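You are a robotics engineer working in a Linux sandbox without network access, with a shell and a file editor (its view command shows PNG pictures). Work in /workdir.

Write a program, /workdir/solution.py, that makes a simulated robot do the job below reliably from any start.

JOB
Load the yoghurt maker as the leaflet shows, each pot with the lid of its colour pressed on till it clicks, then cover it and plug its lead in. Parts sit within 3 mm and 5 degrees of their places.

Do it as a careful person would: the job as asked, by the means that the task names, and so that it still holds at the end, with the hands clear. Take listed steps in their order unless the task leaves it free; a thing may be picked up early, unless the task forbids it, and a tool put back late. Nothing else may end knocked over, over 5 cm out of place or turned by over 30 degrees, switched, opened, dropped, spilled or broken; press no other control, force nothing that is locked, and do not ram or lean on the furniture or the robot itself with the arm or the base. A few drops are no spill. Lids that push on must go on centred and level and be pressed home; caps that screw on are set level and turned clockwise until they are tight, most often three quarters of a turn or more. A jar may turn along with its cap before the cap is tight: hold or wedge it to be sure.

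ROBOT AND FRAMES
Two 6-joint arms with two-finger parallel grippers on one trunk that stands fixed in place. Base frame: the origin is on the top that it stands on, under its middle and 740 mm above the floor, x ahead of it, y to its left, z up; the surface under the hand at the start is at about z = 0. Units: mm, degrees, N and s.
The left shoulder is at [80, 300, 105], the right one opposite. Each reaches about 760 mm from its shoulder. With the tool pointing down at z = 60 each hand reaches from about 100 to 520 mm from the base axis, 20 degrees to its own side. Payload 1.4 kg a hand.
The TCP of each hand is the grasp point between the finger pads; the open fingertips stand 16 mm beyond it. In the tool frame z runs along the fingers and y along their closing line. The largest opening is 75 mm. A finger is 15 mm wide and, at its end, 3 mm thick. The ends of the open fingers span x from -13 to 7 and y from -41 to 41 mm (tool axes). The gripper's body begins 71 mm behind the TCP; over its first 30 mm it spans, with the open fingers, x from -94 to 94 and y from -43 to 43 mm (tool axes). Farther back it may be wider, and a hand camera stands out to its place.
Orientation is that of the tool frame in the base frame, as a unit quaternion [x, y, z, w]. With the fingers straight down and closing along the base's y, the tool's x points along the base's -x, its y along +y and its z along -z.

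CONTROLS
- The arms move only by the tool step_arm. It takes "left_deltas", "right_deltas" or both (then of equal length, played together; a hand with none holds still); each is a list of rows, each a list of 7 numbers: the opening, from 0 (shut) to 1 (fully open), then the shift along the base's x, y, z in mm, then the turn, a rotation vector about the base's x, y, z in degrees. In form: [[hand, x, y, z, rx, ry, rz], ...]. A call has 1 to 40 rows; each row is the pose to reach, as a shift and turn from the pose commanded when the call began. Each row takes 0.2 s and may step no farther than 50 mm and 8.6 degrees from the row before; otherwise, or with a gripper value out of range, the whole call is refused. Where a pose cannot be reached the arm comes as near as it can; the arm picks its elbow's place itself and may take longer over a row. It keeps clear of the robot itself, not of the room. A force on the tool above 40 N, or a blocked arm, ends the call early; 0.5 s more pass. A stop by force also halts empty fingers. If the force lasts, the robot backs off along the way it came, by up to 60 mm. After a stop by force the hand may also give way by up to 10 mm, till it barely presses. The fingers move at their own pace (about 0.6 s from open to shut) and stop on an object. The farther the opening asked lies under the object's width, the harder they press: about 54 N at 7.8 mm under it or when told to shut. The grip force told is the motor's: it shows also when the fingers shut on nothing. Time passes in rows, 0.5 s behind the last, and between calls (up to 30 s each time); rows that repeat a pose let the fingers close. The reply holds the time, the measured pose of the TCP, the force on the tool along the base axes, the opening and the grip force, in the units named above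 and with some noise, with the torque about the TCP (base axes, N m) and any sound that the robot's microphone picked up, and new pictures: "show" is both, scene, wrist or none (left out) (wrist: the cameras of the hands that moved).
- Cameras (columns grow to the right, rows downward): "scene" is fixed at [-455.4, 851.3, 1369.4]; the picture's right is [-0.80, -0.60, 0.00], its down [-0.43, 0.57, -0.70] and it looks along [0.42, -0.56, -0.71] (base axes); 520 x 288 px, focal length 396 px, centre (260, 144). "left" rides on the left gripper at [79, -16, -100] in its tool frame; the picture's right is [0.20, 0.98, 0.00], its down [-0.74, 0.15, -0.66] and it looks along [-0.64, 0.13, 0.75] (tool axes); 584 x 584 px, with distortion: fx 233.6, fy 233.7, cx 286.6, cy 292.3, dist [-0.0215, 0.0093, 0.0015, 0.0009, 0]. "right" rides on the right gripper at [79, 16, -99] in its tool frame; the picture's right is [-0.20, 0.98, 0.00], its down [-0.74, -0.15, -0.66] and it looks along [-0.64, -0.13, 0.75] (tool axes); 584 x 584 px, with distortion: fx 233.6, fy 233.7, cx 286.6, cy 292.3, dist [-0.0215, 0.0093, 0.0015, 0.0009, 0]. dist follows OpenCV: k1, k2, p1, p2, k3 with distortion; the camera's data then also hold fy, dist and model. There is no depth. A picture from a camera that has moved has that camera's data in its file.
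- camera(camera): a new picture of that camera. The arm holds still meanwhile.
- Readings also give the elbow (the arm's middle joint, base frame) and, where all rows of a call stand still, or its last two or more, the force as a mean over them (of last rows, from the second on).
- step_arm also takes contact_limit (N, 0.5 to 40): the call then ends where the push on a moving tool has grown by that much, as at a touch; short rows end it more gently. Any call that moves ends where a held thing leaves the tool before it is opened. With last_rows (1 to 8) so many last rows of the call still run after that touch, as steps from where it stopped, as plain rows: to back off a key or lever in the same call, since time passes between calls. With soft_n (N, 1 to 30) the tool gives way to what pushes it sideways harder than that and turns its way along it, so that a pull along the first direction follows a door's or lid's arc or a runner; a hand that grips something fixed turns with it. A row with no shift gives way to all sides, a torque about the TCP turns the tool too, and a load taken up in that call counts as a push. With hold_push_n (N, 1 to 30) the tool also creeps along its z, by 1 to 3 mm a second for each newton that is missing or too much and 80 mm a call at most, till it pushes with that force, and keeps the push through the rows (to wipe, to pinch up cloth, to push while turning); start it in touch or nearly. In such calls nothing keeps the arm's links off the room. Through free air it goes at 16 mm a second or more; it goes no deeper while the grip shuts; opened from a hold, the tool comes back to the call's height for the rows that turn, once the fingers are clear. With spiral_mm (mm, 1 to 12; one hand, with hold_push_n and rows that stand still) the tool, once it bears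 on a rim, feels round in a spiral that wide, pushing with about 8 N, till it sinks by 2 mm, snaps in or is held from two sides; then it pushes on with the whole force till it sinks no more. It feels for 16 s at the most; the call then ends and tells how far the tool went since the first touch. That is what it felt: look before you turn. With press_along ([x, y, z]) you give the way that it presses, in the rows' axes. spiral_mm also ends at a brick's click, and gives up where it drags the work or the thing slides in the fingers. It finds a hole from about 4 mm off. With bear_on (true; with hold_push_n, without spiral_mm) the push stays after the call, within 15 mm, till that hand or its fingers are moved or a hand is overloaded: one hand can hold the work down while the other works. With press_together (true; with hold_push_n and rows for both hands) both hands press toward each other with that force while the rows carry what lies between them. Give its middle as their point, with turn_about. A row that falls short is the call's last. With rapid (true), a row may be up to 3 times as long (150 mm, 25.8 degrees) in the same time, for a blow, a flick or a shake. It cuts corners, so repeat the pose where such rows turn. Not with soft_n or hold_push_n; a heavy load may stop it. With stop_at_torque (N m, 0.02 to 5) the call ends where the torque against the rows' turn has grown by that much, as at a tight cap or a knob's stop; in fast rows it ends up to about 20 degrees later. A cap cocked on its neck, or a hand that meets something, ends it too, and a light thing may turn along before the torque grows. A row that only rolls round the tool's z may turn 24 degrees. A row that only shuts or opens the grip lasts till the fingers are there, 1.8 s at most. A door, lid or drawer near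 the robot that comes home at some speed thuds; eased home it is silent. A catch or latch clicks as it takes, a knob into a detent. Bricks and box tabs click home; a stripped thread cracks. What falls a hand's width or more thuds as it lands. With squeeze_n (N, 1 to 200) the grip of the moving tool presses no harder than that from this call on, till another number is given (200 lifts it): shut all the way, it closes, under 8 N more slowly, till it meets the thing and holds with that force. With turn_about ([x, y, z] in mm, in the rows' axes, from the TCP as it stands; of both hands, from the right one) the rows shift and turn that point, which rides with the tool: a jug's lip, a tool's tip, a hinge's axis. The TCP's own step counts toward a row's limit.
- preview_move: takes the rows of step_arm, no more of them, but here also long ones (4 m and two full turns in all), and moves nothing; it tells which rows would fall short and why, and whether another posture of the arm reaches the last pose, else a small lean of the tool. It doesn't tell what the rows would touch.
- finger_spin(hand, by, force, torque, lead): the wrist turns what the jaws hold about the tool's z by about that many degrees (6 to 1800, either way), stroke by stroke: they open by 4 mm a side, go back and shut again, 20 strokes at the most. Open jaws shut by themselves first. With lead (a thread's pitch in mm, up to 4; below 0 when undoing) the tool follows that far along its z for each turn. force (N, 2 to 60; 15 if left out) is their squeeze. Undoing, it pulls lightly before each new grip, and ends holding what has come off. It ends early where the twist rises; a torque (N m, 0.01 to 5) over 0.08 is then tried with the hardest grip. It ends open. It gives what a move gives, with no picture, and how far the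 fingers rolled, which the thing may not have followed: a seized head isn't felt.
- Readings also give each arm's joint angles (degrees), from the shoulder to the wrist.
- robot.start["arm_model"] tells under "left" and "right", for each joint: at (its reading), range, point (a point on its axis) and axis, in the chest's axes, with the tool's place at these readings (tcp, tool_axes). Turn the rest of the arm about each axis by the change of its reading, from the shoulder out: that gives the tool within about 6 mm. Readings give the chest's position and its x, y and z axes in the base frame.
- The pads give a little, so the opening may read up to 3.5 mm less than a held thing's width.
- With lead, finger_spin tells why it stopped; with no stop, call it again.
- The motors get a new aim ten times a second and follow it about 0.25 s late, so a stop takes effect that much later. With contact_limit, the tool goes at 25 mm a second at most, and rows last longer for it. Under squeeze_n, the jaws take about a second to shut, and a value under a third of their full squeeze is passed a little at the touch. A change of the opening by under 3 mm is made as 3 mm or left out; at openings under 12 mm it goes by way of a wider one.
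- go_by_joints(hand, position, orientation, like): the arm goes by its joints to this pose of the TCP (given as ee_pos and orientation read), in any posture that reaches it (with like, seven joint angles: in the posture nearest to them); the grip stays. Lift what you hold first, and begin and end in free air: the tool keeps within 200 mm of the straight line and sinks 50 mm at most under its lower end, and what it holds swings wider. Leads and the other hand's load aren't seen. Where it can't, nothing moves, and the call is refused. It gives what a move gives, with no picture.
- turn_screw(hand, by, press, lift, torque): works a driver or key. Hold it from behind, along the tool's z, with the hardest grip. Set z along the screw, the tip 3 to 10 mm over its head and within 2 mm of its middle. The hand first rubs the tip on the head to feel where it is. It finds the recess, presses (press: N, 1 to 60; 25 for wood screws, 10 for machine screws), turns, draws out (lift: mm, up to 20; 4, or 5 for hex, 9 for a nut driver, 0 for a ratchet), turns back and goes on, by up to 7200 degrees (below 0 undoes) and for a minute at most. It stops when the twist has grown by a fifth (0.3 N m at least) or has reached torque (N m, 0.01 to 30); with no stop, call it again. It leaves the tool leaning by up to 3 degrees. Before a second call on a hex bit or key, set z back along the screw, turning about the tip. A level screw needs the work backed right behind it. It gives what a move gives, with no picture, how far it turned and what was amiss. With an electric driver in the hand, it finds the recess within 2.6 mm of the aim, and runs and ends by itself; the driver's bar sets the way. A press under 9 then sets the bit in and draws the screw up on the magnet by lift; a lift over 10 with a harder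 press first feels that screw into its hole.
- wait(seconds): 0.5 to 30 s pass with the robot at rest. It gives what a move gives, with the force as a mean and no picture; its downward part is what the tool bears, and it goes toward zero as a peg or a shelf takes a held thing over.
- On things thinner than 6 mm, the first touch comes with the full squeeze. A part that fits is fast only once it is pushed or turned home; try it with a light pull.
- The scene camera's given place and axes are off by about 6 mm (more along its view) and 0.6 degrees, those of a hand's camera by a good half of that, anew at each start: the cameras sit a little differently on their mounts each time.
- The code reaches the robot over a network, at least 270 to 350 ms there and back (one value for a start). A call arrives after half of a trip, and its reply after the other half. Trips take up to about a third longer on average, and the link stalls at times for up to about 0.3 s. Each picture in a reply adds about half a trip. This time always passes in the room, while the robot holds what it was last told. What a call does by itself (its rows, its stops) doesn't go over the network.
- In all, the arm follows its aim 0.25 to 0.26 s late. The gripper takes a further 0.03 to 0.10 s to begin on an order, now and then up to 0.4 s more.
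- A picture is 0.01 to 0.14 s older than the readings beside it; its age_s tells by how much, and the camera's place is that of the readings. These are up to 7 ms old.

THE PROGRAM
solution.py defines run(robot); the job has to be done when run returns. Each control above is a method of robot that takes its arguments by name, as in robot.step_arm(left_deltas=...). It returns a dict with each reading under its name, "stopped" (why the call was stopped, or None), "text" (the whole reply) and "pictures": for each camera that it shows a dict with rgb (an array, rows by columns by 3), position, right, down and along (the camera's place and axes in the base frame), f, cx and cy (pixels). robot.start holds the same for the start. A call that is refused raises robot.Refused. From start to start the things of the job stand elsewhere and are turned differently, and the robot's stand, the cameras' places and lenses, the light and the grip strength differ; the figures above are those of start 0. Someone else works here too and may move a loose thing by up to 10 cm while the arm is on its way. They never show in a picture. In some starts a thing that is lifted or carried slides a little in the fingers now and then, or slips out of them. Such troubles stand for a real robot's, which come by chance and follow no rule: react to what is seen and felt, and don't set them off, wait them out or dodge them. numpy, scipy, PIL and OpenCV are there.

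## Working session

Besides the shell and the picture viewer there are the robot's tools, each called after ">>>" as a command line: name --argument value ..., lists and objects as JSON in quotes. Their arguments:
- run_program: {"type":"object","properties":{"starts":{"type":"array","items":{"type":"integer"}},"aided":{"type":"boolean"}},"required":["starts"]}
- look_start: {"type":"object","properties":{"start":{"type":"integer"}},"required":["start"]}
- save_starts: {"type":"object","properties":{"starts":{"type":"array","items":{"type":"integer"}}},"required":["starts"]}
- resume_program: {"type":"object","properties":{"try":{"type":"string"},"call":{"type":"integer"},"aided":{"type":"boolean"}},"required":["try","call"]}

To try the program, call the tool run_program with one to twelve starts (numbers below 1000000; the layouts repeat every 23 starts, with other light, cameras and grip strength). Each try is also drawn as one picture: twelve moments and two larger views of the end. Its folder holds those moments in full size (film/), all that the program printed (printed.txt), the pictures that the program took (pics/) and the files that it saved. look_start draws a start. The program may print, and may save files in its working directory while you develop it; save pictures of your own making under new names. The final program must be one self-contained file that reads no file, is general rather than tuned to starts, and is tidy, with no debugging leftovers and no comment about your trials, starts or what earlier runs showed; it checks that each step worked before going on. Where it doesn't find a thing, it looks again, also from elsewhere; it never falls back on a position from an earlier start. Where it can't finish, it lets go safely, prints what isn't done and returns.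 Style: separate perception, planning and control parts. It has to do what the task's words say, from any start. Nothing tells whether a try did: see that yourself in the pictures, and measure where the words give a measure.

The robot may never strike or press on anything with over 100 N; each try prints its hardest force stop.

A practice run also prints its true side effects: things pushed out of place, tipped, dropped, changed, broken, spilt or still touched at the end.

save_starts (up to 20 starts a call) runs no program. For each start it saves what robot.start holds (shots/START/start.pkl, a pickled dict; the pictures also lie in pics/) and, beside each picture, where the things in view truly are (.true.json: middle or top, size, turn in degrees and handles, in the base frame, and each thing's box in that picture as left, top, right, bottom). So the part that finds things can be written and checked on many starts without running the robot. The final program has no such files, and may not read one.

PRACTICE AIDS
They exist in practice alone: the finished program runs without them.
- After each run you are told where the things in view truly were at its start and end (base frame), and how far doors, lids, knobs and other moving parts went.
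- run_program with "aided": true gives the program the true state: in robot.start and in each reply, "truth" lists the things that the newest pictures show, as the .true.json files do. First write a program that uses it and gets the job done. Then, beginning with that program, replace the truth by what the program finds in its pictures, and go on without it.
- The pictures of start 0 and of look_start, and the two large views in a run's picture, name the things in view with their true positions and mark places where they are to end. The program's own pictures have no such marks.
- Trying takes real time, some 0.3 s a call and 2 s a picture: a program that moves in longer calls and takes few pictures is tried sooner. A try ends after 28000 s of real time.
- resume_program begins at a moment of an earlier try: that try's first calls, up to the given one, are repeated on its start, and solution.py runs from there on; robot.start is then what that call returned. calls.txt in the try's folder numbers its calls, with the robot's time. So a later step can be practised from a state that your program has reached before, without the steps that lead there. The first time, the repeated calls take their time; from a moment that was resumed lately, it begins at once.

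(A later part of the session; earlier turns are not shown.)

```bash
cd /workdir && ls && wc -l src/* && cat src/10_head.py src/70_control.py src/75_handle.py src/80_job.py
```

```text
ba0.py
build.py
core.py
dev0.py
dev1.py
exp
explib.py
kin0.py
mk
mont.py
pics
py
refine.py
runs
shots
solution.py
src
start0
tmp
trc
   22 src/10_head.py
  166 src/20_geometry.py
  224 src/30_view.py
  198 src/40_shapes.py
  207 src/45_find.py
   94 src/50_calibrate.py
  168 src/55_scene.py
  206 src/60_room.py
  192 src/65_plan.py
  144 src/70_control.py
  281 src/75_handle.py
  191 src/80_job.py
 2093 total
"""Load a yoghurt maker with seven pots, lid them, cover it and plug it in.

The file has five parts: geometry, perception, planning, control and the job.
Units are mm, degrees and N. Poses are 4 x 4 matrices in the base frame.
"""
import math
import re
from contextlib import suppress
from dataclasses import dataclass, replace
from functools import cache, partial
from itertools import product

import cv2
import numpy as np
from scipy import ndimage
from scipy.optimize import least_squares
from scipy.spatial.transform import Rotation


class Trouble(Exception):
    """A step did not work out as it should."""

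# =============================================================================
# Control: moving soft arms precisely
# =============================================================================

def read_pose(reply, name):
    pose = shift(*reply[name + "_ee_pos"])
    pose[:3, :3] = Rotation.from_quat(reply[name + "_orientation"]).as_matrix()
    return pose


def stated_mount(reply, name):
    picture = reply["pictures"][name]
    camera = shift(*picture["position"])
    camera[:3, :3] = Rotation.from_matrix(np.transpose([picture[axis] for axis in ("right", "down", "along")])).as_matrix()
    return inverse(read_pose(reply, name)) @ camera


class Arm:
    """One arm. It is told true poses, and corrects what its soft joints leave over."""
    ROW_SHIFT, ROW_TURN, CALL_ROWS = 46.0, 8.0, 40
    TOUCH, BLOCKED = 5.0, 14.0

    def __init__(self, robot, name):
        self.robot, self.name = robot, name
        self.linkage = Linkage(name)
        self.calibration = Calibration(self.linkage)
        self.calibration.mount = stated_mount(robot.start, name)
        self.note(robot.start)
        self.aim, self.asked_opening = self.read, FULL_OPENING
        self.load = None        # the held thing, posed in the tool frame
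        self.snapped = False    # whether a snap was heard since this was last reset
        self.held_off = False   # whether the robot cut the last move short to keep clear of itself

    def note(self, reply):
        self.reply, self.read = reply, read_pose(reply, self.name)
        self.joints = self.linkage.joints(self.read)
        self.opening = reply[self.name + "_grip_width"]
        self.force = np.array(reply[self.name + "_ft_force"])

    @property
    def tool(self):
        return self.calibration.tool(self.joints)

    def view(self):
        """What the hand camera shows. Pictures lag, so each is taken in a call of its own, with the arm at rest."""
        for _ in range(0 if self.name in self.reply.get("pictures", {}) else 3):
            before = self.read
            self.send([self.aim], look=True)
            if length(difference(before, self.read)[:3]) < 2.5:
                break
        return View(self.reply["pictures"][self.name], self.calibration.mount, self.tool, self.opening)

    def as_read(self, pose):
        return self.linkage.forward(self.calibration.joints(pose))

    def deltas(self, start, aims, opening):
        return {self.name + "_deltas": [[opening / FULL_OPENING, *map(float, difference(start, aim))] for aim in aims]}

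    def may_follow(self, path, opening):
        """Whether the robot would find the arm clear of itself all along a path of true poses."""
        reply = self.robot.preview_move(**self.deltas(self.aim, map(self.as_read, path), opening))
        return "would meet" not in reply["text"]

    def send(self, aims, look=False):
        """Play aims as rows."""
        poses = [self.aim]
        for aim in aims:
            poses += line(poses[-1], aim, self.ROW_SHIFT, self.ROW_TURN)
        for first in range(1, len(poses), self.CALL_ROWS):
            part = poses[first:first + self.CALL_ROWS]
            self.note(self.robot.step_arm(**self.deltas(poses[first - 1], part, self.asked_opening),
                                          show="wrist" if look else "none"))
            text, stopped = self.reply["text"], self.reply["stopped"]
            self.snapped |= bool(re.search(r"heard.*(snap|click)", text))
            self.held_off = "would meet" in text
            fell_short = re.search(rf"out of reach[^(]*\b{len(part)}\b", text)
            self.aim = self.read if stopped or self.held_off or fell_short else part[-1]
            if stopped:
                raise Trouble(f"the {self.name} arm was stopped")
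            if self.held_off:
                return

    def follow(self, path):
        """Move through true poses, leaving the joints' lag as it comes."""
        aims = [self.as_read(pose) for pose in path]
        for _ in range(4):
            self.send(aims + aims[-1:])
            miss = difference(self.read, aims[-1])
            if length(miss[:3]) < 24 and length(miss[3:]) < 6:
                return
            nearest = int(np.argmin([length(difference(self.read, aim)[:3]) for aim in aims]))
            self.aim, aims = self.read, aims[nearest + 2:] or aims[-1:]
        raise Trouble(f"the {self.name} hand does not get to where it should")

    def nudge(self, pose):
        """Move straight to a true pose nearby, keeping up the lead that the aim has now."""
        change = difference(self.read, self.as_read(pose))
        if length(change[3:]) < 0.9:
            change[3:] = 0
        aim = moved(self.aim, change)
        self.send(line(self.aim, aim, 12) + [aim])

    def settle(self, pose, within=0.7, rise=4.0, tries=5):
        """Nudge the tool until the readings put it straight over or under the pose."""
        for _ in range(tries):
            miss = difference(self.tool, pose)
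            if length(miss[:2]) < within and abs(miss[2]) < rise and length(miss[3:]) < 1.3:
                return
            self.nudge(raised(pose, -miss[2]) if abs(miss[2]) < rise else pose)
            if self.force[2] > self.BLOCKED + 6:
                raise Trouble(f"the {self.name} hand met something")

    def sink(self, shaft, beyond=0.0):
        """Feel down a shaft to its foot, or that much beyond. Returns the height at which the tool stopped."""
        for _ in range(40):
            height = self.tool[2, 3] - shaft.pose[2, 3]
            if height < 0.8 - beyond or self.force[2] > (self.TOUCH if height < 6 else self.BLOCKED):
                break
            self.nudge(shaft.at(max(height - np.clip(height / 2, 2.5, 6), -beyond)))
            if self.held_off:
                break
        return self.tool[2, 3] - shaft.pose[2, 3]

    def lead(self):
        """How far the motors' aim is ahead of the joints."""
        return self.linkage.joints(self.aim) - self.joints

    def short_of(self, goal, way):
        return float((goal[:3, 3] - self.tool[:3, 3]) @ way)

    def bear(self, goal, way, force, lead):
        """Push along a way with a force beyond that of the given lead, keeping in line with the goal."""
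        joints = self.calibration.joints(shift(*(-self.short_of(goal, way) * way)) @ goal)
        aim = self.linkage.forward(joints + lead + self.linkage.give(joints, force * way))
        self.send(line(self.aim, aim, 6) + [aim] * 2)

    def set_opening(self, opening):
        self.asked_opening = opening
        self.send([self.aim] * 3)

    def holds(self, kind):
        return self.asked_opening == 0 and abs(self.opening - GRIPS[kind].width) < 4


# =============================================================================
# Control: handling things
# =============================================================================

class Handler:
    """Takes things and sets them down, checking each move by eye and by feel."""

    def __init__(self, arms, scene, planner):
        self.arms, self.scene, self.planner = arms, scene, planner
        self.way_back = None    # the shaft from which the held thing came

    def go(self, arm, end, then=()):
        opening = arm.opening if arm.load else arm.asked_opening
        arm.follow(self.planner.route(arm, end, opening, arm.load) + list(then))

    def park(self, arm):
        if apart(arm.tool[:3, 3], rest_pose(arm)[:3, 3]) > 30:
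            self.go(arm, rest_pose(arm))

    def travel(self, arm, end, opening=None, then=()):
        """Go to a pose at the height of travel, with the other arm out of the way, and look."""
        for other in self.arms:
            if other is not arm:
                self.park(other)
        if opening is not None:
            arm.asked_opening = opening
        self.go(arm, end, then)
        return arm.view()

    def descend(self, arm, shaft, height, opening=None):
        return self.travel(arm, shaft.top, opening, shaft.between(shaft.height, min(height, shaft.height)))

    def look_at(self, place, arm=None):
        view = self.travel(*self.planner.lookout(place, arm), FULL_OPENING)
        self.scene.take_in(view)
        for thing in self.scene.loose:
            if apart(thing.place, place) < 40 and thing.error > 5:
                self.scene.confirm(view, thing, 12)

    def inspect(self, move):
        """Hover over a thing and measure it and its neighbours. False if it is not there."""
        view = self.travel(move.arm, move.pick.top, move.pick.opening or FULL_OPENING)
        self.scene.take_in(view)
        if move.thing in self.scene.loose and self.scene.confirm(view, move.thing, 8):
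            return True
        self.scene.forget(move.thing)
        return False

    def is_allowed(self, move):
        try:
            path = self.planner.route(move.arm, move.pick.top, move.pick.opening)[::-3][:30][::-1]
        except Trouble:
            return False
        return move.arm.may_follow(path + [raised(move.pick.pose, -3)], move.pick.opening)

    def vetted(self, arm, plan):
        """The best move that plan() gives, leaving out any that the robot would not let this hovering arm make."""
        for _ in range(8):
            move = plan()
            if move is None or move.arm is not arm:
                break
            if self.is_allowed(move):
                return move
            self.planner.shun(move)
        return None

    def close_in(self, move):
        """Come down near a thing and measure it again. Returns the shaft to it."""
        arm, thing, shaft = move.arm, move.thing, move.pick
        hold, top = inverse(thing.pose) @ shaft.pose, thing.place[2] + HEIGHT[thing.kind]
        near = max(top + 45 - shaft.pose[2, 3], top + 10 - (shaft.pose @ arm.calibration.mount)[2, 3])
        if not self.scene.confirm(self.descend(arm, shaft, near, shaft.opening), thing, 5):
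            raise Trouble(f"the {thing.name} is no longer where it was")
        shaft = replace(shaft, pose=thing.pose @ hold)
        arm.settle(shaft.at(top + 22 - shaft.pose[2, 3]), within=1.0)
        return shaft

    def grip(self, arm, shaft, kind):
        """Sink to the foot of a shaft and shut the fingers on what is there."""
        if arm.sink(shaft) > 6:
            raise Trouble(f"the fingers met something on their way to the {kind}")
        arm.set_opening(0)
        if not arm.holds(kind):
            raise Trouble(f"the fingers missed the {kind}")

    def pick_up(self, move, lift=60.0):
        arm, thing = move.arm, move.thing
        shaft = self.close_in(move)
        self.grip(arm, shaft, thing.kind)
        arm.load, self.way_back = replace(thing, pose=pose_in_hand(arm.tool, thing)), shaft
        self.scene.lifted(thing)
        arm.nudge(shaft.at(20))
        arm.follow(shaft.between(30, min(lift, shaft.height)))
        self.check_load(arm)

    def check_load(self, arm):
        """Measure how the held thing sits in the fingers. Returns the picture, and the thing in the base frame."""
        view = arm.view()
        if not arm.holds(arm.load.kind):
            raise Trouble(f"the {arm.load.name} has slipped out of the fingers")
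        measure_load(view, arm.load)
        return view, replace(arm.load, pose=view.tool @ arm.load.pose)

    def let_go(self, arm, shaft):
        """Open the fingers, rise from the thing and look."""
        arm.set_opening(GRIPS[arm.load.kind].release)
        arm.load = None
        arm.nudge(raised(arm.tool, 22))
        arm.follow(shaft.between(35, max(35.0, min(65.0, shaft.height))))
        return arm.view()

    def set_down(self, arm, shaft):
        """Stand the held thing on the table at the foot of a shaft."""
        self.descend(arm, shaft, 30)
        self.check_load(arm)
        arm.settle(shaft.at(15), within=3.0)
        if arm.sink(shaft, beyond=20) > 15:
            raise Trouble(f"something is in the way of the {arm.load.name}")
        thing = replace(arm.load, pose=arm.tool @ arm.load.pose, error=4.0)
        thing.pose = standing(thing.place * [1, 1, 0], bearing(thing.pose[:, 0]))
        self.scene.loose.append(thing)
        self.let_go(arm, shaft)

    def stage(self, move):
        """Take a thing to a free place."""
        arm = move.arm
        self.pick_up(move)
        shaft = self.planner.drop_site(arm, arm.load, move.goal)
        if shaft:
            self.travel(arm, shaft.top)
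            self.scene.take_in(*self.check_load(arm))
        if not shaft or not self.scene.has_room(arm.load, move.goal):
            shaft = self.way_back
        self.set_down(arm, shaft)

    def drag(self, move):
        """Draw a lid over the table under the shut fingertips."""
        arm, lid = move.arm, move.thing
        shaft = self.close_in(move)
        lag = arm.aim[2, 3] - arm.read[2, 3]
        for _ in range(16):
            arm.send([raised(arm.aim, -3)] * 2)
            presses = lag - (arm.aim[2, 3] - arm.read[2, 3]) > 4 or arm.force[2] > arm.TOUCH + 2
            if presses and arm.tool[2, 3] < shaft.pose[2, 3] + 4:
                break
        way = (move.goal - lid.place) * [1, 1, 0]
        arm.send(line(arm.aim, shift(*way) @ arm.aim, 10))
        lid.pose, lid.error = shift(*(0.85 * way)) @ lid.pose, 12.0
        arm.follow(line(arm.tool, raised(arm.tool, 50)))
        self.look_at(lid.place, arm)

    def find_maker_again(self, arm, held=None, doubt=5.0):
        """Measure the maker from where the hand is; if it has been moved, look for it."""
        if not self.scene.track_maker(arm.view(), held, doubt):
            raise Trouble("the maker is not where it was")

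    def turn_maker(self, angle, home):
        """Turn the empty maker by one stroke, and bring it back towards its home place."""
        move = self.planner.stroke(angle)
        arm, maker = move.arm, move.thing
        self.travel(arm, move.pick.top, GRIPS["maker"].approach)
        self.find_maker_again(arm, doubt=8)
< truncated 43 characters >pick
        hold = inverse(maker.pose) @ shaft.pose
        self.descend(arm, shaft, 45)
        self.find_maker_again(arm)
        shaft = replace(shaft, pose=maker.pose @ hold)
        arm.settle(shaft.at(25), within=1.0)
        self.grip(arm, shaft, "maker")
        hold, end = inverse(maker.pose) @ arm.tool, standing((*home[:2], maker.place[2]), bearing(maker.pose[:, 0]) + angle)
        for _ in range(2):
            arm.nudge(raised(maker.pose, 4) @ hold)
        for pose in line(maker.pose, end, 20, 12):
            arm.nudge(raised(pose, 4) @ hold)
        maker.pose = standing((*(arm.tool @ inverse(hold))[:2, 3], end[2, 3]), bearing((arm.tool @ inverse(hold))[:, 0]))
        arm.follow([maker.pose @ hold])
        arm.set_opening(GRIPS["maker"].release)
        arm.follow(self.planner.way_up(arm, hand_balls(arm, arm.opening)))
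        self.find_maker_again(arm, doubt=12)

    def bring(self, arm, seat, entry):
        """Carry the held thing to the entry height over its seat in the maker. Returns the shaft to the seat."""
        def plan():
            shaft = self.planner.drop_site(arm, arm.load, apply(self.scene.maker.pose, seat))
            if shaft is None:
                raise Trouble(f"there is no room to fit the {arm.load.name} in this grip")
            return shaft

        self.travel(arm, plan().top)
        self.find_maker_again(arm, self.check_load(arm)[1], doubt=8)
        shaft = plan()
        heading = bearing((shaft.pose @ arm.load.pose)[:, 0])
        self.descend(arm, shaft, entry + 12)
        for _ in range(3):
            self.find_maker_again(arm, self.check_load(arm)[1])
            shaft = replace(shaft, pose=standing(apply(self.scene.maker.pose, seat), heading) @ inverse(arm.load.pose))
            there = apart(arm.tool[:3, 3], shaft.at(entry)[:3, 3]) < 2.5 and arm.tool[2, 3] < shaft.pose[2, 3] + entry + 6
            arm.settle(shaft.at(entry))
            if there:
                break
        return shaft

    def press_home(self, arm, shaft):
        """Press the held lid down till it snaps on, and ease off. False if it does not."""
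        lead, arm.snapped = arm.lead(), False
        if arm.sink(shaft, beyond=10) < 7:
            with suppress(Trouble):     # the snap may come with a stop by force
                for force in range(6, 36, 3):
                    if not arm.snapped and arm.force[2] < 34:
                        arm.bear(shaft.pose, -UP, force, lead)
        arm.bear(shaft.pose, -UP, 0, lead)
        return arm.snapped

    def offer_plug(self, arm, aside):
        """Carry the held plug to just before and over the socket. Returns the tool's pose for the seated plug."""
        def before(gap, height):    # with the nose a little up, for it droops under a push
            return self.scene.maker.pose @ shift(gap, aside, height) @ PLUG_SEAT @ turn(1, -2.5) @ inverse(arm.load.pose)

        arm.follow(sweep(arm.linkage.base, arm.tool, before(PLUG_NOSE + 22, 26), 15, 4))
        for gap, height in ((10, 14), (4, 10)):
            if not self.scene.track_socket(*self.check_load(arm)):
                raise Trouble("the socket is not to be seen")
            arm.settle(before(PLUG_NOSE + gap, height), within=1.2)
        arm.sink(Shaft(before(PLUG_NOSE + 3, 3.5), np.zeros((1, 3))))
        return before(0, 0)

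    def push_plug(self, arm, seated):
        """Slide the plug's nose down into the socket's mouth and push it in till it snaps. False if it does not."""
        way, lead, goal = -self.scene.maker.pose[:3, 0], arm.lead(), raised(seated, 3.5)

        def push(force, rock=(0, 0, 0)):
            """Bear on the plug, giving way to the socket in height and keeping it straight."""
            nonlocal goal
            if not arm.snapped:
                askew = difference(arm.tool, seated)[3:]
                goal = moved(goal, np.r_[0, 0, np.clip(arm.force[2] / 6, -1, 1), 0.5 * askew])
                arm.bear(moved(goal, np.r_[0, 0, 0, self.scene.maker.pose[:3, :3] @ rock]), way, force, lead)

        arm.snapped, depths = False, []
        for force in (1, 3, 6):
            arm.bear(goal, way, force, lead)
            depths.append(-arm.short_of(seated, way))
        for _ in range(10):
            if arm.force[2] > arm.TOUCH + 1 or arm.tool[2, 3] < seated[2, 3] - 3 or -arm.short_of(seated, way) > depths[2] + 2:
                break
            goal = raised(goal, -1.5)
            arm.bear(goal, way, 6, lead)
        with suppress(Trouble):     # the snap may come with a stop by force
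            for force in range(9, 25, 3):
                push(force)
            if -arm.short_of(seated, way) > depths[1] + 10:     # the nose is in, not on the face
                for force in (27, 30, 33):
                    push(force)
                for rock in ((0, 3, 0), (0, -3, 0), (0, 0, 3), (0, 0, -3)):
                    push(15)
                    push(30, rock)
        for force in range(0, -25, -4):
            arm.bear(goal, way, force, lead)
            if arm.snapped or arm.short_of(seated, way) > PLUG_NOSE + 2:
                break
        return arm.snapped

    def recover(self):
        """After trouble: rise clear, with the fingers open unless they still hold their load."""
        for arm in self.arms:
            if arm.load and not arm.holds(arm.load.kind):
                self.scene.hints.append(arm.tool[:3, 3] * [1, 1, 0])
                arm.load = None
            if not arm.load and arm.asked_opening == 0 and arm.opening > 3:
                arm.set_opening(min(FULL_OPENING, arm.opening + 14))
            if not arm.load or arm.load.kind != "plug":
                balls = np.vstack([hand_balls(arm, arm.opening), load_balls(arm.load)])
                arm.follow(self.planner.way_up(arm, balls))

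    def put_back(self):
        """Return whatever is held to where it came from."""
        for arm in self.arms:
            if arm.load:
                self.set_down(arm, self.way_back)


# =============================================================================
# The job
# =============================================================================

# As the leaflet shows: plain in the middle, then damson, then quince, which starts by the socket.
LEAFLET = [("white", 0), ("purple", 2), ("purple", 4), ("purple", 6), ("yellow", 1), ("yellow", 3), ("yellow", 5)]

# Stances (outward swing, radius, height, tilt) of a first and a second round of pictures.
SURVEYS = [[(40, 200, 250, 20), (-5, 200, 250, 20), (-50, 200, 250, 20), (-60, 170, 170, 3), (0, 190, 170, 3), (60, 190, 170, 3)],
           [(25, 330, 240, 30), (-25, 330, 240, 30), (-70, 260, 220, 20), (60, 190, 170, 3)]]


class Job:
    TRIES = 5

    def __init__(self, robot):
        self.robot = robot
        self.arms = [Arm(robot, "left"), Arm(robot, "right")]
        self.scene = Scene()
        self.planner = Planner(self.scene, self.arms)
        self.handler = Handler(self.arms, self.scene, self.planner)
        self.shots = {}

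    def steps(self):
        """The steps in their order, as (description, method, arguments)."""
        return ([("find the things", self.survey, ()), ("turn the socket towards the plug", self.face_socket, ())]
                + [(f"put a {colour} pot in well {well}", self.load_pot, (colour, well)) for colour, well in LEAFLET]
                + [(f"press a {colour} lid on the pot in well {well}", self.lid_pot, (colour, well)) for colour, well in LEAFLET]
                + [("put the cover on", self.put_cover_on, ()), ("plug the lead in", self.plug_in, ())])

    def survey(self):
        """Look round with both hands, calibrate the arms and map the table."""
        stances = SURVEYS[bool(self.shots)]
        for arm in self.arms:
            taken = []
            for swing, *rest in stances:
                self.handler.go(arm, stance(arm, -swing * arm.linkage.side, *rest))
                taken.append((arm.view(), arm.joints))
            arm.calibration.mount = measure_mount([view for view, _ in taken])
            for view, joints in taken:
                view.remount(arm.calibration.mount)
                self.shots[view] = arm.calibration, joints
        maker = calibrate_by_survey(self.shots)
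        if maker is None:
            raise Trouble("the maker is not to be seen")
        self.scene.maker = Thing("maker", "white", maker)
        for view in self.shots:
            self.scene.take_in(view)
        self.shots.clear()

    def search(self, kind, colour, found):
        """Look where the thing was, behind the maker and all over the table, till found() gives something."""
        known = [thing.place for thing in self.scene.loose if (thing.kind, thing.colour) == (kind, colour)]
        maker = self.scene.maker.place
        behind = maker + 90 * unit(bearing(maker - self.planner.nearest_arm(maker).linkage.base))
        sweeps = [(arm.linkage.base + radius * unit(swing * arm.linkage.side), arm)
                  for arm in self.arms for radius, swing in ((450, 0), (450, 40), (300, 75), (420, -35), (280, -70), (620, 10))]
        places = [(place, None) for place in self.scene.hints[-2:][::-1] + known[:3] + [behind]] + sweeps
        self.scene.hints = []
        result = found()
        while not result and places:
            self.handler.look_at(*places.pop(0))
            result = found()
        if not result:
            raise Trouble(f"no {Thing(kind, colour, np.eye(4)).name} is to be found within reach")
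        return result

    def fetch(self, kind, colour, seat):
        """Get a thing into the hand that can fit it, by way of other places if need be. Returns that arm."""
        def next_move(things):
            return self.planner.next_move(things, apply(self.scene.maker.pose, seat))

        actions = {"fit": self.handler.pick_up, "stage": self.handler.stage, "drag": self.handler.drag}
        for _ in range(10):
            for arm in self.arms:
                if arm.load:
                    return arm
            move = self.search(kind, colour, lambda: next_move(self.scene.of_kind(kind, colour)))
            try:
                if self.handler.inspect(move):
                    move = self.handler.vetted(move.arm, partial(next_move, [move.thing]))
                    if move:
                        actions[move.action](move)
            except Trouble:
                self.planner.shun(move)
                raise
        raise Trouble(f"the {kind} could not be fetched")

    def find_plug(self):
        return self.search("plug", "dark", lambda: max(self.scene.of_kind("plug", "dark"), default=None,
                                                       key=lambda plug: plug.support))

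    def face_socket(self):
        """While the maker is empty and light, turn it if the plug could not be pushed into its socket otherwise."""
        self.handler.look_at(self.find_plug().place)
        maker, home = self.scene.maker, self.scene.maker.place.copy()
        left = self.planner.maker_turn(self.find_plug())
        for _ in range(10):
            if abs(left) < 7:
                return
            before = bearing(maker.pose[:, 0])
            self.handler.turn_maker(left / math.ceil(abs(left) / 45), home)
            left -= wrap(bearing(maker.pose[:, 0]) - before)
        raise Trouble("the maker does not turn")

    def fitted(self, arm, shaft, seat):
        """Let go of the thing in its seat, and see that it stays there."""
        part = replace(arm.load, pose=seat)
        if not self.scene.admit(self.handler.let_go(arm, shaft), part):
            raise Trouble(f"the {part.name} is not in its place")

    def load_pot(self, colour, well):
        seat = WELLS[well] + WELL_FLOOR * UP
        arm = self.fetch("pot", colour, seat)
        shaft = self.handler.bring(arm, seat, DECK - WELL_FLOOR + 10)
        if arm.sink(shaft, beyond=10) > 8:
            raise Trouble("the pot does not go into its well")
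        self.fitted(arm, shaft, standing(seat))

    def lid_pot(self, colour, well):
        seat = WELLS[well] + LID_SEAT * UP
        arm = self.fetch("lid", colour, seat)
        shaft = self.handler.bring(arm, seat, WELL_FLOOR + HEIGHT["pot"] - LID_SEAT + 8)
        if not self.handler.press_home(arm, shaft):
            raise Trouble("the lid does not click")
        self.fitted(arm, shaft, standing(seat))

    def put_cover_on(self):
        seat = DECK * UP
        arm = self.fetch("cover", "green", seat)
        shaft = self.handler.bring(arm, seat, LID_SEAT + HEIGHT["lid"] - DECK + 10)
        if arm.sink(shaft, beyond=10) > 5:
            raise Trouble("the cover does not go inside the rim")
        self.fitted(arm, shaft, standing(seat))

    def plug_in(self):
        arm = next((arm for arm in self.arms if arm.load), None)
        if arm is None:
            plug = self.find_plug()
            move = self.planner.plugging(plug, self.scene.maker.pose)
            move = move and self.handler.inspect(move) and self.planner.plugging(plug, self.scene.maker.pose)
            if not move:
                raise Trouble("the plug cannot be taken")
            self.handler.pick_up(move, lift=40)
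            arm = move.arm
        for aside in (0, -2.5, 2.5, -5, 5):
            seated = self.handler.offer_plug(arm, aside)
            if self.handler.push_plug(arm, seated):
                break
        else:
            raise Trouble("the plug does not click in")
        balls = hand_balls(arm, GRIPS["plug"].release)
        shaft = shaft_over(arm, seated, balls, self.planner.ceiling, 0) or Shaft(seated, np.zeros((1, 3)))
        self.fitted(arm, shaft, PLUG_SEAT)

    def quietly(self, action, *arguments):
        """Carry out an action. Returns the trouble that it ran into, or None."""
        try:
            action(*arguments)
        except (Trouble, self.robot.Refused) as trouble:
            return trouble
        return None

    def attempt(self, action, arguments):
        """Try a step, and again after trouble. Returns the last trouble if it never works."""
        for count in range(self.TRIES):
            trouble = self.quietly(action, *arguments)
            if trouble is None:
                break
            self.quietly(self.handler.recover)
            if count % 2 or action != self.plug_in:
                self.quietly(self.handler.put_back)
        return trouble

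    def run(self):
        steps = self.steps()
        for index, (description, action, arguments) in enumerate(steps):
            trouble = self.attempt(action, arguments)
            if trouble:
                print(f"Could not {description}: {trouble}.")
                print("Not done: " + "; ".join(step[0] for step in steps[index:]) + ".")
                self.quietly(self.handler.put_back)
                break
        else:
            print("The maker is loaded, covered and plugged in.")
        for arm in self.arms:
            self.quietly(self.handler.park, arm)


def run(robot):
    Job(robot).run()
```

```bash
cd /workdir && cat src/55_scene.py src/60_room.py
```

```text
# =============================================================================
# Perception: the map of the table
# =============================================================================

def pose_in_hand(tool, thing):
    """How a standing thing sits between the fingers that have just shut on it, in the tool frame."""
    heading = bearing(np.cross(tool[:3, 1], UP))
    yaw = heading + 180 if thing.kind == "plug" else heading
    pose = inverse(tool) @ standing(thing.place, yaw)
    up = pose[:3, 2] * [1, 0, 1] / math.hypot(pose[0, 2], pose[2, 2])
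    across = np.array([0.0, math.copysign(1, pose[1, 1]), 0.0])
    pose[:3, :3], pose[1, 3] = np.transpose([np.cross(across, up), across, up]), 0.0
    return pose


def measure_load(view, load):
    """Update a held thing's pose in the tool frame: it can slide along the fingers and pivot between them."""
    pivot = shift(*apply(inverse(load.pose), (0, 0, 11)))
    last = view.tool @ load.pose @ pivot

    def shape(eye):
        return held_edges(load, apply(pivot, eye)) - np.r_[pivot[:3, 3], np.zeros(6)]

    def fit_from(x, z, pitch, doubt, reaches):
        return fit_edges(view, shape, last @ shift(x, 0, z) @ turn(1, pitch), [doubt, 0.3, doubt, 0, doubt, 0], reaches)

    def merit(fit):
        change = difference(last, fit.pose)
        return fit.score * (1 - 0.02 * length(change[:3]) - 0.003 * length(change[3:]))

    fit = fit_from(0, 0, 0, 1.5, (4, 3, 2, 2))
    if fit.share < 0.9:
        starts = product((-8, -4, 0, 4, 8), (-12, -8, -4, 0, 4), (-14, -7, 0, 7, 14))
        slid = max((fit_from(*start, 2.5, (7, 4, 3, 2, 2)) for start in starts), key=merit)
        fit = slid if merit(slid) > 1.08 * merit(fit) else fit
    if fit.share > 0.55:
        load.pose = inverse(view.tool) @ fit.pose @ inverse(pivot)


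class Scene:
    """What the pictures so far tell: the maker, what is in it, the loose things and the bare table."""

    def __init__(self):
        self.maker = None
        self.fitted = []    # things in or on the maker, posed in its frame
        self.loose = []
        self.hints = []     # places where something went missing
        self.bare = np.zeros(GRID.shape[:2], bool)

    def on_maker(self, part):
        return replace(part, pose=self.maker.pose @ part.pose)

    def things(self):
        """Everything known, posed in the base frame."""
        return self.loose + [self.maker] + [self.on_maker(part) for part in self.fitted] if self.maker else self.loose

    def solids(self, without=()):
        return [solid for thing in self.things() if thing not in without for solid in thing.solids]

    def of_kind(self, kind, colour):
        """The loose things of this sort that are worth going to."""
        things = [thing for thing in self.loose if (thing.kind, thing.colour) == (kind, colour)]
        most = max((thing.support for thing in things), default=0)
        return [thing for thing in things if thing.support > min(0.5 * most, 0.7)]

    def take_in(self, view, held=None):
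        """Bring the map up to date with a picture."""
        view.blockers = [thing.blocker for thing in self.things() + [held] if thing and thing not in self.loose]
        self.loose = [thing for thing in self.loose if not self._is_gone(view, thing)]
        for one in find_things(view, 0.7):
            self._add(one)
        view.blockers = []
        table, seen = overhead(view, "table", 0)
        near = np.linalg.norm(GRID - view.eye, axis=2) < 2.3 * view.eye[2]
        self.bare |= ndimage.binary_erosion((table > 0.7) & (seen > 0.9) & near, iterations=2)

    @staticmethod
    def _is_gone(view, thing):
        size = 6 if thing.kind in ("cover", "plug") else 16
        if length(view.eye - thing.place) > 25 * size or thing.error > size:
            return False
        return view.share("table", apply(thing.pose, rings((size, 1.5 * size), MIDDLE[thing.kind]))) > 0.9

    def _add(self, one):
        if apart(one.place, self.maker.place) < RADIUS["maker"] + 15:
            return
        pose, support = standing(one.place, one.yaw), one.share / one.error ** 0.5
        for thing in sorted(self.loose, key=lambda thing: length(thing.place - one.place)):
            gate = min(70, 15 + 2 * (thing.error + one.error))
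            if (thing.kind, thing.colour) == (one.kind, one.colour) and apart(thing.place, one.place) < gate:
                thing.support += support
                if one.error < max(thing.error, 3.5):
                    thing.pose, thing.error = pose, one.error
                return
        if one.error < 5:
            self.loose = [thing for thing in self.loose if "plug" in (thing.kind, one.kind)
                          or apart(thing.place, one.place) > RADIUS[thing.kind] + RADIUS[one.kind] - 20]
        self.loose.append(Thing(one.kind, one.colour, pose, one.error, support))

    def confirm(self, view, thing, doubt):
        """Measure a loose thing in a close picture. False if it is not where it was."""
        view.blockers = [other.blocker for other in self.things() if other is not thing and other.error < 8]
        fit = fit_standing(view, thing, doubt, 5.0, 0.8) or fit_standing(view, thing, doubt + 9, 10.0, 0.8)
        view.blockers = []
        if fit:
            thing.pose, thing.error, thing.support = fit[0].pose, 1.5, thing.support + 1
        return bool(fit)

    def forget(self, thing):
        self.loose = [other for other in self.loose if other is not thing]
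        self.hints.append(thing.place)

    def lifted(self, thing):
        self.loose.remove(thing)
        self.bare |= np.linalg.norm(GRID - thing.place, axis=2) < RADIUS[thing.kind] + 15

    def track_maker(self, view, held=None, doubt=5.0):
        """Measure the maker, with what stands in it, in a close picture. False if it does not show."""
        parts, sure = [Thing("maker", "white", np.eye(4))] + self.fitted, 0.52
        if held and held.kind == "cover":       # only the lids show well through it
            parts, sure = [part for part in self.fitted if part.kind == "lid"], 0.35

        def fit_from(x, y, doubt):
            return fit_maker(view, shift(x, y, 0) @ self.maker.pose, doubt, partial(stack_edges, parts))

        view.blockers = [held.blocker] if held else []
        fit = best_fit([fit_from(0, 0, doubt / 2), fit_from(0, 0, doubt)])
        if fit.share < sure:    # it may have been moved
            steps = range(-105, 106, 15)
            far = best_fit(fit_from(x, y, 10) for x, y in product(steps, steps) if math.hypot(x, y) < 112)
            fit = far if far.score > 1.1 * fit.score and far.share > 0.8 * sure else fit
        view.blockers = []
        if fit.share < 0.6 * sure or fit.count < 35:
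            return False
        self.maker.pose = standing(apply(fit.pose, DECK * UP) - DECK * UP, bearing(fit.pose[:, 0]))
        return True

    def track_socket(self, view, held):
        """Measure the socket's boss from above."""
        view.blockers = [(held.pose, 18.0, HEIGHT["plug"])]
        fits = [fit_edges(view, boss_edges, self.maker.pose, [doubt, doubt, 0.3, 0, 0, 0.3], reaches)
                for doubt, reaches in ((2, (5, 3, 2, 2)), (6, (20, 14, 10, 6, 4, 3, 2)))]
        view.blockers = []
        fit = max(fits, key=lambda fit: fit.count)
        if fit.share > 0.55 and fit.count > 15:
            self.maker.pose = fit.pose
        return fit.share > 0.55 and fit.count > 15

    def admit(self, view, part):
        """Count a part, posed in the maker's frame, as fitted if the picture shows it there."""
        thing = self.on_maker(part)
        fit = fit_edges(view, thing.edges, thing.pose, [3, 3, 2, 0, 0, 0], (8, 5, 3, 2))
        if fit.share > 0.3:
            self.fitted.append(part)
        return fit.share > 0.3

    def has_room(self, thing, place, margin=8.0):
        return all(apart(solid, place) > solid[2] + RADIUS[thing.kind] + margin for solid in self.solids([thing]))

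    def free_spots(self, thing):
        """Places on the bare table with room for the thing and for fingers round it."""
        bare = self.bare if thing.kind != "cover" else ndimage.binary_closing(self.bare, iterations=5)
        room = ndimage.distance_transform_edt(bare, CELL)
        for x, y, radius, _ in self.solids([thing]):
            room = np.minimum(room, np.hypot(GRID[..., 0] - x, GRID[..., 1] - y) - radius - 25)
        return GRID[::3, ::3][room[::3, ::3] > RADIUS[thing.kind] - 4]

# =============================================================================
# Planning: the room that a hand needs
# =============================================================================

MAST = [(0, 0, 56, 48), (0, 0, 30, 900)]        # upright cylinders: x, y, radius, top
MAST_GUARD = [(0, 0, 56, 62), (0, 0, 42, 900)]  # what the robot keeps hands out of
JOINT_MARGIN, LEAST_GAP = 4.0, 1.5


def hand_balls(arm, opening):
    """Balls (x, y, z, radius) in the tool frame that trace the fingers, the body, the wrist and the camera."""
    z = np.arange(16.0, -72, -8)
    far, near, thick = (np.interp(z, (-71, -57, -40, -27, -14, 1.6, 16), sizes) for sizes in (
        (-62, -56, -44, -36, -27, -16.6, -6.5), (11, 11, 10.4, 9.7, 9, 7.7, 6.5), (21.5, 21.5, 15, 10.5, 6, 4.4, 2.5)))
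    fingers = [np.c_[x, side * (opening / 2 + y), z, 0 * z]
               for x in (far, (far + near) / 2, near) for y in (0 * z, thick) for side in (1, -1)]
    body = list(product((-94, -42, 11), (-43, 0, 43), (-71, -101), (0,)))
    return np.vstack(fingers + [body, (-44, 0, -135, 35), (-44, 0, -175, 35), (84, 17 * arm.linkage.side, -105, 21)])


def load_balls(load):
    """Points round the foot of a held thing, in the tool frame."""
    if load is None:
        return np.zeros((0, 4))
    return np.c_[apply(load.pose, rings((RADIUS[load.kind],), 0)), np.zeros(16)]


def gaps(poses, balls, solids):
    """For each upright cylinder, how near the balls come to it in these tool poses."""
    solids = np.array(solids, float)
    if not len(poses) or not len(balls):
        return np.full(len(solids), np.inf)
    points = np.vstack([apply(pose, balls[:, :3]) for pose in poses])[:, None]
    aside = np.hypot(points[..., 0] - solids[:, 0], points[..., 1] - solids[:, 1]) - solids[:, 2]
    above = points[..., 2] - solids[:, 3]
    distance = np.where((aside > 0) & (above > 0), np.hypot(aside, above), np.maximum(aside, above))
    return (distance - np.tile(balls[:, 3], len(poses))[:, None]).min(0)


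def arm_rods(linkage, joints):
    """Rods (end, end, radius) round an arm's base plate, shoulder and upper arm, which the robot keeps hands out of."""
    shoulder = linkage.frames(joints)[0]
    joint, elbow = apply(shoulder, [(0, 0, 0), (0, 0, linkage.UPPER)])
    return [(linkage.base + (0, -77, 26), linkage.base + (0, 77, 26), 45), (linkage.base + (0, 0, 85), joint, 54),
            (joint, elbow, 48)]


def rod_gap(points, sizes, start, end, radius):
    along = np.clip((points - start) @ (end - start) / length(end - start) ** 2, 0, 1)
    return (np.linalg.norm(points - start - np.outer(along, end - start), axis=1) - sizes).min() - radius


@dataclass
class Shaft:
    """The way up from a working pose to the height of travel."""
    pose: np.ndarray
    offsets: np.ndarray     # shifts of the pose, by growing height
    cost: float = 0.0
    opening: float = FULL_OPENING   # of the fingers, for which there is room in it

    def at(self, height):
        x, y = (np.interp(height, self.offsets[:, 2], self.offsets[:, axis]) for axis in (0, 1))
        return shift(x, y, height) @ self.pose

    @property
    def height(self):
        return self.offsets[-1, 2]

    @property
    def top(self):
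        return self.at(self.height)

    def between(self, start, end):
        """Poses from one height to another."""
        return [self.at(height) for height in np.linspace(start, end, 2 + int(abs(end - start) / 20))]


def shaft_over(arm, pose, balls, ceiling, margin=JOINT_MARGIN):
    """Straight up till all balls are over the ceiling, but drawn in where the reach ends. None if there is no way."""
    rise = max(0.0, ceiling - (apply(pose, balls[:, :3])[:, 2] - balls[:, 3]).min())
    inward = unit(bearing(arm.linkage.base - pose[:3, 3]))
    offsets, pull = [], 0.0
    for height in np.linspace(0, rise, 1 + math.ceil(rise / 12)):
        while arm.calibration.room(shift(*(height * UP + pull * inward)) @ pose) < margin:
            pull += 4
            if pull > 1.4 * height:
                return None
        offsets.append(height * UP + pull * inward)
    return Shaft(pose, np.array(offsets))


def stance(arm, swing, radius, z, tilt):
    """A pose that faces away from the arm's foot."""
    return hand_pose(arm.linkage.base + radius * unit(swing) + z * UP, swing, tilt)


def rest_pose(arm):
    return stance(arm, -60 * arm.linkage.side, 190, 175, 3)


class Space:
    """Finds free ways for one hand among the things of a scene, while the other arm rests."""

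    def __init__(self, scene, arms):
        self.scene, self.arms = scene, arms
        self.shunned = []       # (arm, pose) pairs that have turned out not to work

    @property
    def ceiling(self):
        """The height over which hands and loads travel."""
        return max([118.0] + [solid[3] + 22 for solid in self.scene.solids()])

    def body_gap(self, arm, poses, balls):
        """How near the hand comes to the mast and the arms' feet, and the arm to the mast, as the robot reckons it."""
        resting = [rod for other in self.arms if other is not arm
                   for rod in arm_rods(other.linkage, other.linkage.joints(rest_pose(other)))]
        found = [99.0]
        for pose in poses:
            wrist = apply(pose, -Linkage.TOOL) * [1, 1, 0]
            found.append(rod_gap(np.zeros((1, 3)), MAST_GUARD[1][2], arm.linkage.base, wrist, 25))
            if pose[0, 3] < 310:
                joints = arm.calibration.joints(pose)
                read = arm.linkage.forward(joints)
                points = apply(read, balls[:, :3])
                found += [rod_gap(points, 0.4 * balls[:, 3], *rod) for rod in resting + arm_rods(arm.linkage, joints)]
                found.append(gaps([read], balls, MAST_GUARD).min())
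        return min(found)

    def failures(self, arm, pose):
        """How often a pose like this one has turned out not to work."""
        changes = (difference(pose, other) for one, other in self.shunned if one is arm)
        return sum(length(change[:3]) < 15 and length(change[3:]) < 7 for change in changes)

    def best_shaft(self, arm, choices, opening, without=(), load=None, floor=0.0):
        """Of (cost, pose) choices, the shaft that costs least once tight spots count too; None if all are blocked."""
        hand, carried, ceiling = hand_balls(arm, opening), load_balls(load), self.ceiling
        solids = self.scene.solids(without) + MAST + [(0, 0, 9999, floor)]
        best = None
        for cost, pose in sorted(choices, key=lambda choice: choice[0]):
            if best and cost >= best.cost:
                break
            shaft = shaft_over(arm, pose, np.vstack([hand, carried]), ceiling)
            if shaft is None:
                continue
            poses = [shift(*offset) @ pose for offset in shaft.offsets]
            drawn_in = [pose for pose, offset in zip(poses, shaft.offsets) if offset[:2].any()]
            free = np.minimum(gaps(poses, hand, solids), gaps(drawn_in, carried, solids) - 4)
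            body = self.body_gap(arm, poses, hand) if free.min() >= LEAST_GAP else 0.0
            if body >= LEAST_GAP:
                tightness = (np.maximum(1 - free / 12, 0) ** 2).sum() + 2 * max(0.0, 1 - body / 25) ** 2
                shaft.opening = opening
                shaft.cost = (cost + 3 * tightness + length(shaft.offsets[-1, :2]) / 40
                              + 2 * max(0.0, 1 - arm.calibration.room(pose) / 20) + 6 * self.failures(arm, pose))
                best = min(best or shaft, shaft, key=lambda shaft: shaft.cost)
        return best

    def way_up(self, arm, balls):
        """From where the tool is to the height of travel."""
        shaft = shaft_over(arm, arm.tool, balls, self.ceiling, min(1.0, arm.calibration.room(arm.tool)))
        return shaft.between(0, shaft.height) if shaft else line(arm.tool, raised(arm.tool, 80))

    def route(self, arm, end, opening, load=None):
        """Up, round the arm's foot where nothing is in the way, and on to a pose at the height of travel."""
        balls = np.vstack([hand_balls(arm, opening), load_balls(load)])
        base, up = arm.linkage.base, self.way_up(arm, balls)
        start, solids = up[-1], self.scene.solids() + MAST
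        least_room = min(0.0, arm.calibration.room(start), arm.calibration.room(end)) - 2

        def free(poses):
            return np.r_[gaps(poses, balls, solids), self.body_gap(arm, poses, balls)]

        @cache
        def is_open(one, other, wanted):
            path = sweep(base, stops[one], stops[other])
            return (min(map(arm.calibration.room, path)) > least_room
                    and (free(path) > np.minimum(at_ends - 3, wanted)).all())

        at_ends, (stops, detours) = free([start, end]), self.detours(arm, start, end)
        for wanted, detour in product((10.0, 1.0), detours):
            legs = list(zip([0, *detour], [*detour, 1]))
            if all(is_open(*leg, wanted) for leg in legs):
                return up + [pose for one, other in legs for pose in sweep(base, stops[one], stops[other])]
        raise Trouble(f"the {arm.name} hand finds no free way")

    @staticmethod
    def detours(arm, start, end):
        """Poses to pass through, beginning with start and end, and lists of their numbers to try in turn."""
        base, stops = arm.linkage.base, [start, end]
        swings, radii = zip(*((bearing(pose[:3, 3] - base), apart(pose[:3, 3], base)) for pose in stops))

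        def numbered(poses):
            stops.extend(poses)
            return list(range(len(stops) - len(poses), len(stops)))

        def beside(pose, swing, radius):
            steps = [(other - radius) * unit(swing) for other in (min(*radii, 450), 300, 210)]
            return [shift(*step) @ pose for step in steps + [90 * unit(angle) for angle in (0, 50, -50)]]

        leaving, arriving = (numbered(beside(*one)) for one in zip((start, end), swings, radii))
        height, tilt = max(start[2, 3], end[2, 3]), (lean(start @ DOWN) + lean(end @ DOWN)) / 2
        middles = numbered([stance(arm, np.mean(swings), radius, height, tilt) for radius in (np.mean(radii), 300, 210)])
        direct = [[]] if apart(start[:3, 3], end[:3, 3]) < 80 else []
        pairs = sorted(product(leaving, arriving), key=sum)
        return stops, (direct + [list(pair) for pair in zip(leaving[:3], arriving)] + [[middle] for middle in middles]
                       + [[one, *middle, other] for middle in [[]] + [[one] for one in middles] for one, other in pairs])
```

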